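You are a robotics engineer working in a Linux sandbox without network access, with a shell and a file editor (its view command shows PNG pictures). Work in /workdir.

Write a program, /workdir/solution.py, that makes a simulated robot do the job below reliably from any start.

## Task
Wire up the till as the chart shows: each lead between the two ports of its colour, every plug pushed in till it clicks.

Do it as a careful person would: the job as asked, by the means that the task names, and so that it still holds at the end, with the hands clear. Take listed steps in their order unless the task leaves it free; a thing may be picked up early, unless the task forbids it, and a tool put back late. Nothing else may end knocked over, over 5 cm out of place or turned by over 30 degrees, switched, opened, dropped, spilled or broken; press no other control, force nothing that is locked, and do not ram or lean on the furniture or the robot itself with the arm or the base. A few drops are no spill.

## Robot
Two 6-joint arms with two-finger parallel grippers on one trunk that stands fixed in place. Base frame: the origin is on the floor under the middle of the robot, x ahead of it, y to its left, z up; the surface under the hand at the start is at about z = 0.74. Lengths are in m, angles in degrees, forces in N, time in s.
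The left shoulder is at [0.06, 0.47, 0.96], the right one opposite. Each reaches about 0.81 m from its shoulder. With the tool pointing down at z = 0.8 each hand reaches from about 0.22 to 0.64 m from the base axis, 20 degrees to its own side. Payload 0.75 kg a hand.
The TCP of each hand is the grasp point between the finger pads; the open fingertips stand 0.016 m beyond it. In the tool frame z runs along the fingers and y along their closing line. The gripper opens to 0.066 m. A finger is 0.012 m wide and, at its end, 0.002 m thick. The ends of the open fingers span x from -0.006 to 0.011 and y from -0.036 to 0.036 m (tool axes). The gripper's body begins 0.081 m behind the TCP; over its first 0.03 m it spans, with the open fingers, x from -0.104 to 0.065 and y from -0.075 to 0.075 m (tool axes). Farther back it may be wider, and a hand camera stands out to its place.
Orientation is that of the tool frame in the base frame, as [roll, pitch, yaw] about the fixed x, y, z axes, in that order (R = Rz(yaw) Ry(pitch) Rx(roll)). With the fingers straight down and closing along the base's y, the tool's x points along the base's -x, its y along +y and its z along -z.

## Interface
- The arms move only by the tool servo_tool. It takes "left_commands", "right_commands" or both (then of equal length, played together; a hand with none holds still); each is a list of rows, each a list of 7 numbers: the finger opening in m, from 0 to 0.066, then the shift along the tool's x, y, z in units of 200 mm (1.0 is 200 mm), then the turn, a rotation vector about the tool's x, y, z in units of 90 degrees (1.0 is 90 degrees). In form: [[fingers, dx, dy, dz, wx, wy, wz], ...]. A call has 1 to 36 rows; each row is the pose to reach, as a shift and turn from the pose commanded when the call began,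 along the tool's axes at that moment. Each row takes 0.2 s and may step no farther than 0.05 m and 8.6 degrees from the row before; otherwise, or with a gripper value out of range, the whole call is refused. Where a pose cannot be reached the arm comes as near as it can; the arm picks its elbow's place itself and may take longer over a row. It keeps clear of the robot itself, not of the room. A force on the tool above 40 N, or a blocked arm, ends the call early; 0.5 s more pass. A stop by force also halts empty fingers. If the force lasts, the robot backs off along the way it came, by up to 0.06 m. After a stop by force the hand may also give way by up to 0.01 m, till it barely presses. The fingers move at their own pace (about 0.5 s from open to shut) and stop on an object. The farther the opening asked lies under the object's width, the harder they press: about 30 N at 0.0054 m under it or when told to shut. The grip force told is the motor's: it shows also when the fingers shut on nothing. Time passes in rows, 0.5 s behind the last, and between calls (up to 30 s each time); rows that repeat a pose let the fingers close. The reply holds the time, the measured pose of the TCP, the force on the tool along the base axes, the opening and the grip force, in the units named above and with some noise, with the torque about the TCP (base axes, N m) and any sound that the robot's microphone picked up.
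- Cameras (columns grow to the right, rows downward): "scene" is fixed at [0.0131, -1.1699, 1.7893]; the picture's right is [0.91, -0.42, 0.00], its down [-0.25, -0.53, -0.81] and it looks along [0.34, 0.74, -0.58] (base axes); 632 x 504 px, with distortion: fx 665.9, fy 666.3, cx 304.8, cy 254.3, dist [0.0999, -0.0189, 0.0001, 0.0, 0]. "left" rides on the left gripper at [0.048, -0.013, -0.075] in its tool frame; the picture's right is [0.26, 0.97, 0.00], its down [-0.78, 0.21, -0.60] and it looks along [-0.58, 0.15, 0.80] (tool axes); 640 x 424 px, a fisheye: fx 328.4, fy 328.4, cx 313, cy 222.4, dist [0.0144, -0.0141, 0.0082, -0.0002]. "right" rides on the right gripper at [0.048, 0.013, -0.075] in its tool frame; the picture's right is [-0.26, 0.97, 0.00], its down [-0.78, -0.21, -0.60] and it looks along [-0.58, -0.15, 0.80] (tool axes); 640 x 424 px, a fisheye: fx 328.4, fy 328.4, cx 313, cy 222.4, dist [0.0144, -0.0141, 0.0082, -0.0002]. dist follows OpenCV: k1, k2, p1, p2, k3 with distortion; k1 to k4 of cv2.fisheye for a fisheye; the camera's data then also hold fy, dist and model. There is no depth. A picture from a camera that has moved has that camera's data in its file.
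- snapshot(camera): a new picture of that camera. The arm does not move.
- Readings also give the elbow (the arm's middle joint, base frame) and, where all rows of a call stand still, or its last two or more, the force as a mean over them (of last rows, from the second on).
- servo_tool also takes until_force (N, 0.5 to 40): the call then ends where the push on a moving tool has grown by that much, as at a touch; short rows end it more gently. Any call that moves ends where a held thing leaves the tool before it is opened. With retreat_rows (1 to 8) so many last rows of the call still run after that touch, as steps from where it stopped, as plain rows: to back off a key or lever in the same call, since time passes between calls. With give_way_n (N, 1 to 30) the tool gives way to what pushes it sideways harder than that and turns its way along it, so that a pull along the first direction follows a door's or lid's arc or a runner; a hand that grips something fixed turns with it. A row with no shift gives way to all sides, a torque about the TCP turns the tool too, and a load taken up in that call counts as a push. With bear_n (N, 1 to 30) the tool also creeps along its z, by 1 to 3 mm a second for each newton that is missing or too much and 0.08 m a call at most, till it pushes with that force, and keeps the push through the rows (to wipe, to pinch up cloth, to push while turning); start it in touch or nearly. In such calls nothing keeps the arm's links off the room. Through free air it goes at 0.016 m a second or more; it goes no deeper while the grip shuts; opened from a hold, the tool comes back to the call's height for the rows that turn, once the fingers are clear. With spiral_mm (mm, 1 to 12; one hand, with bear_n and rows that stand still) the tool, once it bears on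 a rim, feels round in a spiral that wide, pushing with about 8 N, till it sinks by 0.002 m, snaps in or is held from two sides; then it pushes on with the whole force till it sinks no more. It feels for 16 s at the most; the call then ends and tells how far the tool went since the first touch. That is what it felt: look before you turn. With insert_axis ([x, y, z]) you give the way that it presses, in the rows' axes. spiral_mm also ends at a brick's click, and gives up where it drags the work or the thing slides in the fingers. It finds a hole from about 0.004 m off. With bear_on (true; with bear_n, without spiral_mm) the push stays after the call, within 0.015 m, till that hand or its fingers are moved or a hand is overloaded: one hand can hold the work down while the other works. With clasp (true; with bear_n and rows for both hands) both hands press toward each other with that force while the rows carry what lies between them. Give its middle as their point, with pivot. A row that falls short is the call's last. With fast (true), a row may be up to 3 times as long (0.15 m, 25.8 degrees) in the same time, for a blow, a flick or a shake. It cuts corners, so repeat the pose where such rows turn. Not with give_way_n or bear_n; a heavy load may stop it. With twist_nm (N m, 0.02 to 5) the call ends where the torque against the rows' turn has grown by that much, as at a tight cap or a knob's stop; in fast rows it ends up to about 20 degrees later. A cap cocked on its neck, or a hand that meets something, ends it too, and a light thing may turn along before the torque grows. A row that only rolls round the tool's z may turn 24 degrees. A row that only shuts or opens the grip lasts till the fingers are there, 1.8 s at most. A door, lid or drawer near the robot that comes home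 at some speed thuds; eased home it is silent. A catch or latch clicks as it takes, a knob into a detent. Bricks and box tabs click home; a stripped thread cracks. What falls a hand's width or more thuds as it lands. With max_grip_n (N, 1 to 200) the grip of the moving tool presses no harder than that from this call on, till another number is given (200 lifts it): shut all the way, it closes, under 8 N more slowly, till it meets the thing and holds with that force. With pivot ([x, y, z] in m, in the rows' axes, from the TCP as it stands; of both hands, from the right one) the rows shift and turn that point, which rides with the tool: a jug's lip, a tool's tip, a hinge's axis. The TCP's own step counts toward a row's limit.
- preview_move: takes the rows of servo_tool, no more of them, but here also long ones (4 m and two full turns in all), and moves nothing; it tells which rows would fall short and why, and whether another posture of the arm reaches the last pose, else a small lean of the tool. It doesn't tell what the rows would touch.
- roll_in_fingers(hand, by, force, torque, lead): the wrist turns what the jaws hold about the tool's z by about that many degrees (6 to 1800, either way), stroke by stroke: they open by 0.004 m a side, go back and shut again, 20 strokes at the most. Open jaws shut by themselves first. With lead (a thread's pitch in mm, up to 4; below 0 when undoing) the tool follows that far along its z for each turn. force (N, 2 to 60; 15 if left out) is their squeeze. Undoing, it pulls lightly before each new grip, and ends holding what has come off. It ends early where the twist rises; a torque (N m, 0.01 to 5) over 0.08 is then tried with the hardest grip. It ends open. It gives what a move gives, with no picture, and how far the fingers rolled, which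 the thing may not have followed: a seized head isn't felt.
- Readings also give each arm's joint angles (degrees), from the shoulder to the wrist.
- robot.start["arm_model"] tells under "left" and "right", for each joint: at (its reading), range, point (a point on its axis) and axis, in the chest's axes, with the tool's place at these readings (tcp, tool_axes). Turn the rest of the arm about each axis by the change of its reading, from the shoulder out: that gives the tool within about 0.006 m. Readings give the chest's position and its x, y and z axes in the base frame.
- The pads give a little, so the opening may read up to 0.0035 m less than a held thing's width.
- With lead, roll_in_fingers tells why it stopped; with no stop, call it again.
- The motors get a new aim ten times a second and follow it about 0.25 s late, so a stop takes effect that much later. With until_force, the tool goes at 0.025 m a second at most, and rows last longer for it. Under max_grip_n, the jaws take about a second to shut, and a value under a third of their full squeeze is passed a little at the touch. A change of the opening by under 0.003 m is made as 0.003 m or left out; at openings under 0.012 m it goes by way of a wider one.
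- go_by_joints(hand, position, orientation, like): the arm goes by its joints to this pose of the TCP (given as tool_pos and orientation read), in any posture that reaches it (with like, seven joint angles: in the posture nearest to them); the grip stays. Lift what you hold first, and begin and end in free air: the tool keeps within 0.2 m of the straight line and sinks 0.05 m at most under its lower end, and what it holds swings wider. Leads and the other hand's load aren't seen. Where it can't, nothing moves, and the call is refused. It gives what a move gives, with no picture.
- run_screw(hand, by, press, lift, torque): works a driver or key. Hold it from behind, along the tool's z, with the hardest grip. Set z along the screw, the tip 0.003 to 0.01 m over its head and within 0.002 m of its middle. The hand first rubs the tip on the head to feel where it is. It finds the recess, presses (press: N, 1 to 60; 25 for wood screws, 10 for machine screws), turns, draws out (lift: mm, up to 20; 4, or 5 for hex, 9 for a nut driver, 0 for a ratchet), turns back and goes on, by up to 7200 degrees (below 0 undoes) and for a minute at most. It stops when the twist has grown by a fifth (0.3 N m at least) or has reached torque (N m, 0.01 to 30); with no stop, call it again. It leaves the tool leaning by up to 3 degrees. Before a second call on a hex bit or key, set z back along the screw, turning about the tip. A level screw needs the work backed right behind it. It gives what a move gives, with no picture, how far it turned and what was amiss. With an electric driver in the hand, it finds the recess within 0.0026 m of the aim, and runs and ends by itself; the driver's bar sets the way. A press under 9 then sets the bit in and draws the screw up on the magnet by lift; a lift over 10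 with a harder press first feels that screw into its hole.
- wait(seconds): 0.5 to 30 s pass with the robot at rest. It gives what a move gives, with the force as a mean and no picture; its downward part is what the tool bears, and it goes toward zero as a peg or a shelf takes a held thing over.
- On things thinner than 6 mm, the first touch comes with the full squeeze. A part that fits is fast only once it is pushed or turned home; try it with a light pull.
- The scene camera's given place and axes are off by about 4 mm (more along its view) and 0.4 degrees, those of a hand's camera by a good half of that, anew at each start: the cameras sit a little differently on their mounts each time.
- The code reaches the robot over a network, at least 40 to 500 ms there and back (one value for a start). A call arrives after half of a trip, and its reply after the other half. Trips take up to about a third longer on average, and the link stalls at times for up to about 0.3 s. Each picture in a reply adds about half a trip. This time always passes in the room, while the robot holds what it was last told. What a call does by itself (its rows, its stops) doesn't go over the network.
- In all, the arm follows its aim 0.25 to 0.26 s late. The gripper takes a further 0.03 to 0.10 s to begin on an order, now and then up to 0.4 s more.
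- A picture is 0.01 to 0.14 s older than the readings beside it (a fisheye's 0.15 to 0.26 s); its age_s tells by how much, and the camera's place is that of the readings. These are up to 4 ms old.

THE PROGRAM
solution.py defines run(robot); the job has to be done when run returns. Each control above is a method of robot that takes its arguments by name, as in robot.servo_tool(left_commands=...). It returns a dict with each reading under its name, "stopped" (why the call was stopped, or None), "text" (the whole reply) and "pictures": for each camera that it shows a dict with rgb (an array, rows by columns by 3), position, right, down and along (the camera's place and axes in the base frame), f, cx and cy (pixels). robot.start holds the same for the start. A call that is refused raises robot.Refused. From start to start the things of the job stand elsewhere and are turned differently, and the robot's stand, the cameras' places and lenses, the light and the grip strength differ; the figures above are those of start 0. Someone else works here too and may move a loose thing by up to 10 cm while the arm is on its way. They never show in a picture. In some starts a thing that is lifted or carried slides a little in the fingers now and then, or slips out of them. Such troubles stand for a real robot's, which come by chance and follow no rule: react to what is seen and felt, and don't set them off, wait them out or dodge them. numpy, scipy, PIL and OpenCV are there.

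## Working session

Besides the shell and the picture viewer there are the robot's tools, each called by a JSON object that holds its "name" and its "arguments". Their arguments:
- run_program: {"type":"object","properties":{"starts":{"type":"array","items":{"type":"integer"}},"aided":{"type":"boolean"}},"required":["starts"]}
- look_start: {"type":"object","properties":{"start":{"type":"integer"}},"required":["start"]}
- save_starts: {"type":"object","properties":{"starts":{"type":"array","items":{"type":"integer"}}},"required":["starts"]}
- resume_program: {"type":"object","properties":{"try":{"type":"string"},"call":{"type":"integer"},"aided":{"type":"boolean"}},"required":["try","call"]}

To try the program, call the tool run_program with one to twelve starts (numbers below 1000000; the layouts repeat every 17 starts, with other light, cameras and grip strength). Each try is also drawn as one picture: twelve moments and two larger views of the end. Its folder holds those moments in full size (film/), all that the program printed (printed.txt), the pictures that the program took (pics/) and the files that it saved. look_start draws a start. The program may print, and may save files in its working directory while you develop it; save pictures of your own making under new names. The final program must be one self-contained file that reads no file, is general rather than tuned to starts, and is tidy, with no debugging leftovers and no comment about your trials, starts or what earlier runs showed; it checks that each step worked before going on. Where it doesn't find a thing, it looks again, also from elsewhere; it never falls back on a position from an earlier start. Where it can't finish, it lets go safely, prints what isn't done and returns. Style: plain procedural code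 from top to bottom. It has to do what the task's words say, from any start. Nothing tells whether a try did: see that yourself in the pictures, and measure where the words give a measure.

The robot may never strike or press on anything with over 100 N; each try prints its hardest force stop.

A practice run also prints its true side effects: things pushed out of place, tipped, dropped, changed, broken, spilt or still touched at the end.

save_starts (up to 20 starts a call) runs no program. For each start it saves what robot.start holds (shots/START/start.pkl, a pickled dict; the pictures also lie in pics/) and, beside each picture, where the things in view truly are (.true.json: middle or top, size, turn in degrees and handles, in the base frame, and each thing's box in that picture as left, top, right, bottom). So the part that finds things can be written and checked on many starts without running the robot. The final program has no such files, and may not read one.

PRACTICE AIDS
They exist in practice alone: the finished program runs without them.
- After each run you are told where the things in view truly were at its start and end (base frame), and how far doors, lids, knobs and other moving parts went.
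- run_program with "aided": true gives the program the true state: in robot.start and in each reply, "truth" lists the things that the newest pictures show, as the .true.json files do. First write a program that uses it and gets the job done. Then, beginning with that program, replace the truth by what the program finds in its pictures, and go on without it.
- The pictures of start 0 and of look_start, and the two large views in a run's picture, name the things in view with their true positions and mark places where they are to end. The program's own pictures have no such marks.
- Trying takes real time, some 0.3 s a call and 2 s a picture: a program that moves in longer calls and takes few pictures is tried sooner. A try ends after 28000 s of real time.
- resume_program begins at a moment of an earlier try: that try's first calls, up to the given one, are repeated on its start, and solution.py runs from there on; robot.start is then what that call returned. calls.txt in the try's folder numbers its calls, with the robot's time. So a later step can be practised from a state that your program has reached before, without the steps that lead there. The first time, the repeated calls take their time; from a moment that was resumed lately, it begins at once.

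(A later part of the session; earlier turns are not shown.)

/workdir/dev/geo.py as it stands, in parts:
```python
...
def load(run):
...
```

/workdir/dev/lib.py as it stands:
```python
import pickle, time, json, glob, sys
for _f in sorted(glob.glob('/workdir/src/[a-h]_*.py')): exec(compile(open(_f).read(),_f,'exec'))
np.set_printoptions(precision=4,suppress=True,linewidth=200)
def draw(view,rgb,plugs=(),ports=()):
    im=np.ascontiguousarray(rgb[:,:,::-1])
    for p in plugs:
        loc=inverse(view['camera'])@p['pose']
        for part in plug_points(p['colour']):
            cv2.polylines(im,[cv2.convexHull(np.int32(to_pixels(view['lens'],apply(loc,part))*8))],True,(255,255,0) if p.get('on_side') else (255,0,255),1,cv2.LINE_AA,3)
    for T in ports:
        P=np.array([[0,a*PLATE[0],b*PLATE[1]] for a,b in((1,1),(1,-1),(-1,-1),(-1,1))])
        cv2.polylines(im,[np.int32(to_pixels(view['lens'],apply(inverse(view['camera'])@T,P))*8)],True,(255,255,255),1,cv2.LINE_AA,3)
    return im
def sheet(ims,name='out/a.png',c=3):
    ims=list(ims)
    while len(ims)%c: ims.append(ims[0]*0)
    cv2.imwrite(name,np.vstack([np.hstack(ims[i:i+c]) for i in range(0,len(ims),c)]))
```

View /workdir/start0/pics/000_scene.png

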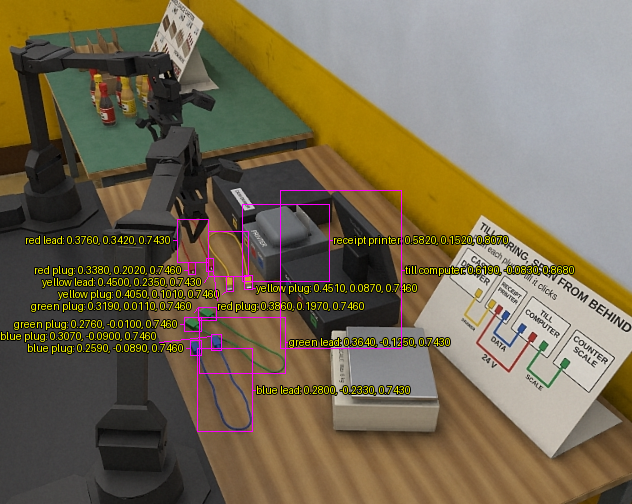

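```bash
cd /workdir && cat runs/008_start0/printed.txt | cut -c1-300; echo; cat runs/009_start0/printed.txt | cut -c1-400 | head -50; echo; cat runs/007_start0/printed.txt | cut -c1-250 | tail -62
```

```text
[1] in -5 left t 172.3 [455.7 199.4 799.2] [-0.3 -0.6 -1.   0.1 -0.4  0.1] dq [ 0.27 -0.67  0.63  0.18 -0.34  0.13] F [-9.83, 7.66, 1.89] w 0.016 29.4 None []
[2] in -3 left t 173.9 [458.1 199.9 797.6] [-0.2 -0.   0.7 -0.   0.2 -0.2] dq [ 0.19 -0.5   0.38  0.49 -0.14 -0.04] F [-9.58, 7.8, 1.95] w 0.016 30.3 None []
[3] in 0 left t 175.4 [459.5 199.4 797.8]  dq [ 0.24 -0.45  0.36  0.47 -0.14  0.04] F [-10.05, 7.52, 2.24] w 0.016 30.0 None []
   tip [-1.3 -0.4 -0.5] [-0.   0.2  0.2]
[4] in 1 left t 177.1 [461.  200.2 797.4]  dq [ 0.19 -0.36  0.35  0.49 -0.12 -0.11] F [-9.78, 7.57, 1.55] w 0.016 29.8 None []
   tip [ 0.2  0.4 -0.9] [0.  0.3 0.1]
[5] in 2 left t 178.7 [462.1 199.6 798.5]  dq [ 0.25 -0.49  0.49  0.42 -0.23  0.11] F [-9.78, 7.37, 2.04] w 0.016 30.2 None []
   tip [ 1.3 -0.2  0.3] [-0.1  0.2  0.1]
[6] in 3 left t 180.2 [463.2 199.5 799. ]  dq [ 0.28 -0.57  0.45  0.59 -0.04 -0.03] F [-11.88, 7.98, 2.82] w 0.016 29.7 None []
   tip [ 2.4 -0.3  0.8] [-0.1  0.3  0.1]
[('yellow p', [0.467, 0.201, 0.787], -91.0, 86), ('receipt ', [0.582, 0.152, 0.807], -90.0, 0)]
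[8] in 4 left t 182.6 [464.1 199.6 798.8]  dq [ 0.34 -0.67  0.56  0.57 -0.03  0.04] F [-12.95, 8.22, 3.99] w 0.016 30.0 None []
   tip [ 3.3 -0.2  0.6] [-0.1  0.3  0.1]
[9] in 5 left t 184.3 [465.1 199.6 798.8]  dq [ 0.37 -0.73  0.56  0.69  0.12  0.06] F [-14.68, 8.8, 5.46] w 0.016 30.1 None []
   tip [ 4.3 -0.1  0.4] [-0.1  0.4  0.2]
[10] in 6 left t 185.9 [466.9 199.5 798.8]  dq [ 0.38 -0.68  0.4   0.62  0.32  0.1 ] F [-15.22, 9.39, 5.82] w 0.016 30.1 None []
   tip [ 6.1 -0.1  0.5] [-0.   0.4  0.2]
[11] in 7 left t 187.4 [467.  199.5 798.8]  dq [ 0.5  -0.88  0.68  0.55  0.26  0.29] F [-16.25, 9.38, 7.55] w 0.016 30.2 None []
   tip [ 6.2 -0.1  0.5] [-0.   0.4  0.2]
[('yellow p', [0.471, 0.202, 0.786], -91.0, 86), ('receipt ', [0.582, 0.152, 0.807], -90.0, 0)]
[13] in 8 left t 189.7 [468.1 199.5 797.9]  dq [ 0.52 -0.83  0.72  0.63  0.26  0.26] F [-17.78, 10.67, 7.25] w 0.016 29.9 None []
   tip [ 7.3 -0.1 -0.5] [-0.   0.5  0.2]
[14] in 9 left t 191.3 [469.  199.5 797.3]  dq [ 0.55 -0.76  0.78  0.68  0.21  0.27] F [-19.08, 10.56, 7.38] w 0.016 29.7 None []
   tip [ 8.2 -0.1 -1.1] [-0.   0.6  0.2]
[15] in 10 left t 192.9 [469.2 199.5 797.4]  dq [ 0.65 -0.68  0.72  0.79  0.56  0.27] F [-21.46, 12.04, 7.51] w 0.016 30.3 None []
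   tip [ 8.3 -0.1 -1.2] [0.2 0.9 0.2]
[16] in 11 left t 194.5 [469.9 199.5 797.3]  dq [ 0.68 -0.65  0.85  0.83  0.49  0.3 ] F [-22.21, 11.73, 7.6] w 0.016 29.9 None []
   tip [ 9.  -0.  -1.3] [0.1 1.  0.2]
[('yellow p', [0.474, 0.201, 0.786], -90.0, 88), ('receipt ', [0.582, 0.152, 0.807], -90.0, 0)]
[18] in 12 left t 196.8 [470.1 199.4 797.3]  dq [ 0.74 -0.58  0.87  1.01  0.7   0.23] F [-23.95, 12.85, 6.85] w 0.016 29.5 None []
   tip [ 9.1 -0.1 -1.5] [0.2 1.3 0.2]
[19] in 13 left t 198.3 [471.  199.3 797.3]  dq [ 0.78 -0.45  0.81  1.11  0.83  0.1 ] F [-23.03, 11.82, 6.43] w 0.016 29.8 None []
   tip [10.  -0.3 -1.5] [0.3 1.5 0.1]
[20] in 14 left t 199.9 [471.8 199.6 797.4]  dq [ 0.81 -0.43  1.03  1.02  0.58  0.16] F [-23.08, 11.07, 4.79] w 0.016 29.6 None []
   tip [10.8 -0.  -1.5] [0.3 1.5 0. ]
[21] in 15 left t 201.5 [473.7 199.9 797.2]  dq [ 0.72 -0.25  0.97  1.13  0.5  -0.09] F [-21.22, 10.79, 2.89] w 0.016 29.8 None []
   tip [12.7  0.2 -1.7] [ 0.3  1.6 -0.1]
[('yellow p', [0.478, 0.202, 0.786], -91.0, 89), ('receipt ', [0.583, 0.152, 0.807], -90.0, 0)]
[23] in 16 left t 204.0 [475.  199.9 797.4]  dq [ 0.74 -0.16  1.04  0.94  0.43  0.1 ] F [-21.08, 11.16, 2.06] w 0.016 30.0 None []
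   tip [14.   0.4 -1.5] [ 0.4  1.6 -0.1]
[24] in 17 left t 205.6 [477.4 200.6 797.3]  dq [ 0.58  0.04  0.9   0.95  0.47 -0.04] F [-19.93, 10.53, 0.05] w 0.016 29.8 None []
   tip [16.3  1.1 -1.6] [ 0.5  1.7 -0.1]
[25] in 18 left t 207.2 [478.3 200.6 797.4]  dq [0.57 0.09 1.04 0.86 0.46 0.15] F [-20.27, 11.82, -0.12] w 0.016 29.6 None []
   tip [17.2  1.2 -1.6] [0.5 1.8 0. ]
[26] in 19 left t 208.9 [480.2 200.7 797.6]  dq [0.44 0.21 1.   0.85 0.5  0.04] F [-19.49, 12.17, -0.48] w 0.016 29.5 None []
   tip [19.1  1.4 -1.4] [0.6 1.9 0. ]
[('yellow p', [0.484, 0.203, 0.786], -91.0, 88), ('receipt ', [0.588, 0.151, 0.807], -91.0, 0)]
[('yellow p', [0.484, 0.203, 0.786], -90.0, 88), ('receipt ', [0.588, 0.151, 0.807], -91.0, 0)]
[29] open left t 212.3 [486.4 199.4 801.4]  dq [ 0.13  0.3   0.09  0.89  0.4  -0.79] F [-8.72, 5.87, 0.36] w 0.0357 0.0 None []
[('yellow p', [0.485, 0.203, 0.786], -90.0, 89), ('receipt ', [0.588, 0.151, 0.807], -91.0, 0)]

[1] in -5 left t 172.3 [456.  199.4 799.4] [-0.6 -0.6 -1.1 -0.1 -0.2  0.2] dq [ 0.28 -0.54  0.27  0.27  0.2  -0.09] F [-9.86, 7.54, 2.08] w 0.016 30.0 None []
[2] in -3 left t 173.9 [458.2 199.8 797.4] [-0.2 -0.1  0.9  0.   0.2 -0.1] dq [ 0.19 -0.33  0.03  0.59  0.33 -0.35] F [-8.77, 6.41, 2.09] w 0.016 30.5 None []
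[3] spiral left t 184.0 [530.2 194.2 796.1]  dq [ -4.87   9.37 -18.51   6.3    8.09 -13.21] F [-18.33, 9.35, 4.25] w 0.016 29.6 None []
time_s: 184.0
left_tool_pos: [0.5274, 0.1907, 0.7954]
left_orientation: [177.1, 17.2, 173.0]
left_ft_force: [-14.7, 5.1, 5.6]
left_mean force: [-18.33, 9.35, 4.25]
left_ft_torque: [0.14, 0.23, 0.0]
left_gripper_width: 0.016
left_gripper_force: 29.6
left_joint angles: [34.7, 41.2, 0.0, 81.2, -15.0, 44.6, 37.6]
left_elbow: [0.2591, 0.3322, 1.147]
right_tool_pos: [0.2774, -0.4236, 1.0006]
right_orientation: [179.9, 0.4, -180.0]
right_ft_force: [0.3, 0.3, -0.1]
right_mean force: [0.16, -0.08, -0.08]
right_ft_torque: [0.0, 0.0, -0.02]
right_gripper_width: 0.0661
right_gripper_force: 0.0
right_joint angles: [12.0, -25.2, 0.0, 126.0, 0.1, 78.8, 11.9]
right_elbow: [-0.0118, -0.4851, 1.2571]
left joints allow a turn about the tool's z of: [210.0, -130.0]
the left tool went since the first touch: [0.0623, -0.0053, -0.0015]
chest position: [-0.0003, 0.0002, 0.96]
chest axes: [[1.0, 0.0, 0.0004], [0.0, 1.0, -0.0001], [-0.0004, 0.0001, 1.0]]
heard: snap
   tip [69.4 -5.7 -2. ] [-0.1  0.9 -2.4]
[('yellow p', [0.533, 0.196, 0.785], -94.0, 91), ('receipt ', [0.631, 0.137, 0.807], -95.0, 0)]
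[5] open left t 186.7 [537.5 196.6 799.5]  dq [ -5.41   9.41 -19.11   5.85   7.69 -13.06] F [-8.08, 4.7, 1.72] w 0.0357 0.0 None []
[('yellow p', [0.533, 0.196, 0.785], -94.0, 91), ('receipt ', [0.632, 0.137, 0.807], -95.0, 0)]

[32] near left t 107.4 [412.2 115.7 782.1] [ 0.8 -1.3  1.4  0.  -0.1  0.1] dq [-0.14 -0.49  0.51  0.26  0.09 -0.24] F [-9.11, 8.32, 3.22] w 0.0361 0.1 None []
plug [409.8 100.  748.1] [   1.6   -0.8 -106.2]
[34] near left t 109.9 [412.9 109.6 770.9] [-0.2  0.5 -0.2 -0.1 -0.  -0.4] dq [-0.13 -0.49  0.44  0.22  0.06 -0.27] F [-9.49, 8.64, 3.5] w 0.0361 0.0 None []
plug [409.8  99.9 747.5] [   1.3   -1.8 -106.4]
[36] down 4 left t 112.5 [410.7 105.6 762.8] [-0.3 -0.7 -0.1  0.1 -0.1 -0.3] dq [-0.11 -0.53  0.5   0.34  0.16  0.2 ] F [-9.63, 8.57, 4.17] w 0.0361 0.1 None []
[37] down 2 left t 114.2 [411.7 105.2 760.8] [-0.4  0.3  0.   0.2  0.2  0.1] dq [-0.04 -0.35  0.06 -0.08  0.42  0.33] F [-10.26, 8.99, 3.57] w 0.0361 0.0 None []
[38] down 0 left t 115.8 [411.8 106.7 758.8] [ 0.9  0.  -0.4  0.1  0.2 -0. ] dq [ 0.17 -0.5  -0.49 -0.    0.25  0.11] F [0.77, -1.12, 3.49] w 0.0361 0.0 None []
[39] down -1 left t 117.6 [410.7 106.  758.1] [-0.1 -0.8 -0.4  0.2  0.2 -0.1] dq [-0.07 -0.56 -0.44 -0.01  0.29  0.35] F [2.01, -0.49, 3.58] w 0.0361 0.1 None []
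[40] down -2 left t 119.2 [410.8 106.  758.1] [-0.4 -0.7 -1.3  0.1  0.2 -0. ] dq [ 0.31 -0.71 -0.39 -0.06  0.3   0.33] F [-3.33, 2.14, 6.76] w 0.0357 0.0 None []
[41] down -3 left t 120.9 [412.1 105.3 757.9] [-1.   0.7 -2.   0.1 -0.   0.1] dq [ 0.2  -0.6   0.13  0.12  0.58  0.08] F [-14.43, 11.06, 7.21] w 0.0357 0.1 None []
[42] down -4 left t 122.5 [412.2 105.  757.8] [-1.5  0.9 -2.8 -0.1 -0.   0.1] dq [-0.12 -0.77 -0.63  0.06  0.4   0.18] F [2.9, -0.02, 12.65] w 0.0353 0.1 None []
[44] up left t 124.7 [411.5 105.6 757.7] [0.2 0.  1.  0.1 0.2 0.4] dq [-0.08  1.   -0.66  0.57 -0.05 -0.43] F [5.36, -4.99, -1.34] w 0.0365 0.8 None []
[45] close left t 127.2 [410.2 106.6 757.9] [ 0.7 -1.5  0.5  0.6  0.3  0.5] dq [-0.07  0.94 -0.65  0.33  0.44 -0.33] F [3.63, -3.28, -0.35] w 0.016 30.1 None []
held [408.8 101.1 748. ] [   0.3   -0.4 -106.9] 0.06709056123471897 [-2.   0.4 11.3] [-179.3  -19.2  179.9]
[47] lift left t 129.9 [410.7 108.  811.3] [ 4.4 -1.4  6.3  0.7  0.6 -0.5] dq [ 0.16  1.89  0.19  0.21  0.11 -0.01] F [-2.44, 1.16, -6.29] w 0.016 30.0 None []
held [410.  101.9 800.9] [  -0.1   -0.4 -106.1] 0.06600617109863396 [-2.3  1.1 11.8] [-179.2  -19.   179.9]
[50] port 0.07 left t 137.2 [391.4 198.2 797. ] [-1.4 -0.1 -1.9  0.  -0.2 -0.1] dq [ 0.19 -0.59 -0.31  0.32  0.23 -0.4 ] F [-0.17, 0.06, 4.06] w 0.016 29.9 None []
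0.0020084685062331806
held [395.  199.8 782.9] [ 0.3 -0.4 -0.4] 0.06209586437946164 [-1.9  0.9 11.9] [-179.2  -18.2 -179.6]
port [494.  199.5 785.5] [-0.1  0.1 -1.5] 0.10192101993196187
[56] port 0.04 left t 146.1 [419.3 201.6 797.2] [ 0.8  1.  -1.2  0.1 -0.1  0.1] dq [ 0.16 -0.77  0.62  0.65 -0.22 -0.56] F [-8.17, 7.67, 2.13] w 0.016 29.7 None []
0.000784946916914691
held [425.7 201.2 786.2] [-0.1  0.3 -1.5] 0.06377215982761741 [-1.6  0.8 12.1] [-179.   -18.4 -179.7]
port [493.8 199.5 785.6] [-0.3  0.3 -1.3] 0.10060144165863814
[62] port 0.02 left t 154.9 [439.7 200.  797.5] [ 0.7 -0.1 -0.9  0.2  0.  -0.1] dq [ 0.11 -0.59  0.37  0.94 -0.   -0.88] F [-8.65, 7.35, 1.98] w 0.016 29.4 None []
0.002832385881789516
held [448.  200.  787.4] [-0.4 -0.3 -1.2] 0.06766254157386326 [-1.5  0.7 12.1] [-179.3  -18.  -179.6]
port [493.6 199.5 785.6] [-0.4  0.5 -1.3] 0.08936370479429846
[68] port 0.008 left t 163.6 [453.  199.  797.3] [-0.5 -0.9  0.   0.2 -0.4 -0.5] dq [ 0.21 -0.52  0.34  0.09  0.06  0.12] F [-8.84, 7.59, 2.08] w 0.016 30.2 None []
0.0007998338796344873
held [458.6 200.1 787. ] [-0.5  0.1 -1.1] 0.061766569435155086 [-2.   0.6 11.8] [-179.4  -17.6 -179.5]
port [494.1 199.7 785.9] [-0.4  0.6 -1.2] 0.06841101763936666
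call 73
[74] in 4 left t 172.3 [456.9 200.3 797.1] [-0.2  0.3 -0.1 -0.1 -0.2  0.2] dq [ 0.2  -0.49  0.45  0.16 -0.04 -0.02] F [-9.8, 7.88, 1.88] w 0.016 29.8 None []
   tip [-3.8  0.3  0.3] [ 0.2 -0.2 -0.1]
[75] in 2 left t 173.9 [458.6 199.2 797.1] [ 0.  -0.8 -0.2 -0.1 -0.2  0.2] dq [ 0.33 -0.43  0.34  0.17  0.03  0.07] F [-9.68, 7.94, 1.78] w 0.016 30.0 None []
   tip [-2.  -0.8  0.3] [ 0.2 -0.2 -0.1]
[76] in 0 left t 175.5 [461.  199.2 797.1] [-0.3 -0.7 -0.1 -0.1 -0.2  0.2] dq [ 0.29 -0.41  0.29  0.21  0.03 -0.  ] F [-10.2, 7.66, 1.95] w 0.016 30.0 None []
   tip [ 0.3 -0.8  0.3] [ 0.1 -0.2 -0.2]
[78] in -2 left t 177.9 [462.1 199.3 797.1] [ 0.6 -0.5 -0.3 -0.1 -0.1  0.2] dq [ 0.31 -0.51  0.46  0.31  0.02 -0.06] F [-11.34, 8.01, 2.88] w 0.016 30.0 None []
   tip [ 1.4 -0.6  0.2] [ 0.1 -0.1 -0.2]
[79] in -4 left t 179.6 [462.2 199.2 797.2] [ 2.3 -0.7 -1.  -0.1  0.1  0. ] dq [ 0.43 -0.65  0.64  0.46  0.18  0.11] F [-15.26, 9.39, 5.2] w 0.016 29.6 None []
   tip [ 1.5 -0.7  0.2] [0.1 0.1 0. ]
[80] in -6 left t 181.2 [462.5 199.  797.2] [ 3.9 -0.8 -1.5 -0.3  0.3 -0.1] dq [ 0.58 -0.74  0.75  0.51  0.61  0.39] F [-19.75, 12.01, 7.39] w 0.016 29.5 None []
   tip [ 1.7 -0.7  0.1] [0.2 0.3 0.2]
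[81] in -8 left t 182.9 [462.8 198.7 796.4] [ 5.8 -1.1 -1.3 -0.4  0.6 -0.3] dq [ 0.72 -0.69  0.78  0.67  0.88  0.58] F [-22.99, 12.93, 8.42] w 0.016 29.8 None []
   tip [ 1.9 -0.9 -0.9] [0.3 0.6 0.4]
[83] in -10 left t 185.3 [463.1 198.  794.7] [ 7.9 -1.8 -0.1 -0.6  1.  -0.3] dq [ 0.87 -0.46  0.65  0.88  1.22  0.55] F [-24.96, 13.57, 8.72] w 0.016 29.6 None []
   tip [ 2.3 -1.5 -2.8] [0.5 1.  0.5]
[84] in -12 left t 186.9 [466.5 198.8 794.1] [ 6.7 -0.9  0.8 -0.5  0.8 -0. ] dq [ 0.7  -0.4   0.74  0.83  0.82  0.28] F [-21.17, 11.66, 5.73] w 0.016 29.6 None []
   tip [ 5.7 -0.8 -3.2] [0.5 0.8 0.2]
[85] in -14 left t 188.6 [468.5 198.6 793.4] [ 6.9 -1.1  1.4 -0.5  0.9 -0. ] dq [ 0.69 -0.29  0.66  1.07  0.84  0.17] F [-20.45, 11.15, 4.96] w 0.016 30.1 None []
   tip [ 7.7 -1.  -3.9] [0.5 0.9 0.1]
[87] in -17 left t 191.0 [470.3 198.8 793.5] [ 8.  -0.8  1.  -0.5  1.1  0.1] dq [ 0.71 -0.4   0.81  1.08  0.96 -0.03] F [-23.55, 12.83, 6.17] w 0.016 29.8 None []
   tip [ 9.4 -0.8 -4. ] [0.5 1.1 0. ]
[88] in -20 left t 192.7 [473.4 198.5 793.1] [ 8.1 -1.   1.3 -0.5  1.   0.2] dq [ 0.74 -0.39  0.89  0.95  0.77  0.02] F [-23.12, 12.66, 6.17] w 0.016 29.6 None []
   tip [12.5 -1.  -4.3] [ 0.5  1.  -0.1]
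[89] in -24 left t 194.3 [478.2 198.4 792.7] [ 7.4 -1.   2.  -0.4  1.1  0.4] dq [ 0.62 -0.25  0.71  1.42  0.78 -0.5 ] F [-21.9, 11.91, 4.46] w 0.016 29.5 None []
   tip [17.4 -1.2 -4.7] [ 0.5  1.1 -0.3]
[90] in -28 left t 195.9 [481.9 198.1 792.5] [ 7.7 -1.2  2.  -0.4  1.   0.5] dq [ 0.68 -0.25  0.73  1.09  0.79 -0.48] F [-22.51, 11.79, 5.08] w 0.016 30.0 None []
   tip [21.1 -1.5 -4.8] [ 0.6  1.  -0.4]
[93] open left t 199.3 [489.4 199.4 795.5]  dq [ 0.2  -0.18  0.15  0.33  0.3  -0.21] F [-10.5, 7.05, 3.13] w 0.0357 0.1 None []
```

```bash
cd /workdir && ls runs/008_start0 runs/008_start0/pics runs/007_start0/pics | head -80; cat shots/0/pics/000_scene.true.json | head -c 2500
```

```text
runs/007_start0/pics:
000_left.json
000_left.png
000_right.json
000_right.png
000_scene.json
000_scene.png
004_right.json
004_right.png
006_right.json
006_right.png
009_right.json
009_right.png
013_right.json
013_right.png
016_right.json
016_right.png
018_right.json
018_right.png
022_left.json
022_left.png
025_left.json
025_left.png
028_left.json
028_left.png
032_left.json
032_left.png
035_left.json
035_left.png
037_left.json
037_left.png
041_left.json
041_left.png
043_left.json
043_left.png
046_left.json
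046_left.png
056_left.json
056_left.png
059_left.json
059_left.png
062_left.json
062_left.png
070_left.json
070_left.png
077_left.json
077_left.png
084_left.json
084_left.png
091_left.json
091_left.png
096_left.json
096_left.png
102_left.json
102_left.png
106_left.json
106_left.png
112_left.json
112_left.png
113_left.json
113_left.png
116_left.json
116_left.png

runs/008_start0:
calls.txt
film
film.png
log.pkl
pics
printed.txt
solution.py

runs/008_start0/pics:
092_left.json
092_left.png
100_left.json
100_left.png
106_left.json
106_left.png
{"time_s": 0.0, "things": [{"name": "yellow lead", "centre": [0.45, 0.235, 0.743], "corners": [[0.412, 0.124, 0.746], [0.458, 0.111, 0.746], [0.481, 0.324, 0.742], [0.43, 0.33, 0.742]], "top_z": 0.747, "box": [208, 231, 248, 276]}, {"name": "yellow plug", "centre": [0.405, 0.101, 0.746], "size": [0.017, 0.013, 0.053], "yaw": 164.0, "tilt": 90, "foot_top_z": [0.74, 0.753], "box": [226, 276, 233, 291]}, {"name": "yellow plug", "centre": [0.451, 0.087, 0.746], "size": [0.017, 0.013, 0.053], "yaw": 164.0, "tilt": 90, "foot_top_z": [0.74, 0.753], "box": [244, 275, 252, 289]}, {"name": "red lead", "centre": [0.376, 0.342, 0.743], "corners": [[0.341, 0.224, 0.746], [0.388, 0.22, 0.746], [0.401, 0.441, 0.742], [0.369, 0.446, 0.742]], "top_z": 0.747, "box": [177, 219, 208, 262]}, {"name": "red plug", "centre": [0.338, 0.202, 0.746], "size": [0.013, 0.013, 0.05], "yaw": 174.0, "tilt": 90, "foot_top_z": [0.74, 0.753], "box": [188, 262, 195, 274]}, {"name": "red plug", "centre": [0.386, 0.197, 0.746], "size": [0.013, 0.013, 0.05], "yaw": 175.0, "tilt": 90, "foot_top_z": [0.74, 0.753], "box": [206, 258, 213, 271]}, {"name": "blue lead", "centre": [0.28, -0.233, 0.743], "corners": [[0.258, -0.331, 0.742], [0.294, -0.335, 0.742], [0.306, -0.113, 0.746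], [0.258, -0.112, 0.746]], "top_z": 0.747, "box": [197, 348, 252, 431]}, {"name": "blue plug", "centre": [0.259, -0.089, 0.746], "size": [0.017, 0.013, 0.049], "yaw": -1.0, "tilt": 90, "foot_top_z": [0.74, 0.753], "box": [190, 340, 201, 355]}, {"name": "blue plug", "centre": [0.307, -0.09, 0.746], "size": [0.017, 0.013, 0.049], "yaw": -1.0, "tilt": 90, "foot_top_z": [0.74, 0.753], "box": [211, 334, 221, 350]}, {"name": "green lead", "centre": [0.364, -0.125, 0.743], "corners": [[0.286, -0.03, 0.746], [0.396, -0.227, 0.742], [0.424, -0.207, 0.742], [0.329, -0.009, 0.746]], "top_z": 0.747, "box": [199, 317, 285, 373]}, {"name": "green plug", "centre": [0.276, -0.01, 0.746], "size": [0.021, 0.013, 0.049], "yaw": 26.0, "tilt": 90, "foot_top_z": [0.74, 0.753], "box": [184, 317, 201, 331]}, {"name": "green plug", "centre": [0.319, 0.011, 0.746], "size": [0.021, 0.013, 0.049], "yaw": 26.0, "tilt": 90, "foot_top_z": [0.74, 0.753], "box": [198, 307, 216, 320]}, {"name": "receipt printer", "centre": [0.582, 0.152, 0.807], "size": [0.16, 0.18, 0.135], "yaw": -90.0, "tilt": 0, "foot_top_z": [0.74, 0.875], "box": [242, 204, 329, 281]}, {"name": "till computer", "centre": [0.619, -0.083, 0.868], "size": [0.24, 0.2, 0.256], "yaw": -90.0, 
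```

```bash
cd /workdir && cat > dev/t19.py <<'E'
exec(open('dev/lib.py').read())
L=pickle.load(open('runs/008_start0/log.pkl','rb'))
ims=[np.ascontiguousarray(p['rgb'][:,:,::-1]) for d in L if d['call']=='snapshot' for p in d['pictures'].values()]
print(len(ims))
ims=[cv2.resize(i[60:300,130:450],None,fx=2,fy=2,interpolation=cv2.INTER_CUBIC) for i in (ims[0],ims[2],ims[-2],ims[-1])]
sheet(ims,c=2)
E
python dev/t19.py
```

```text
7
```

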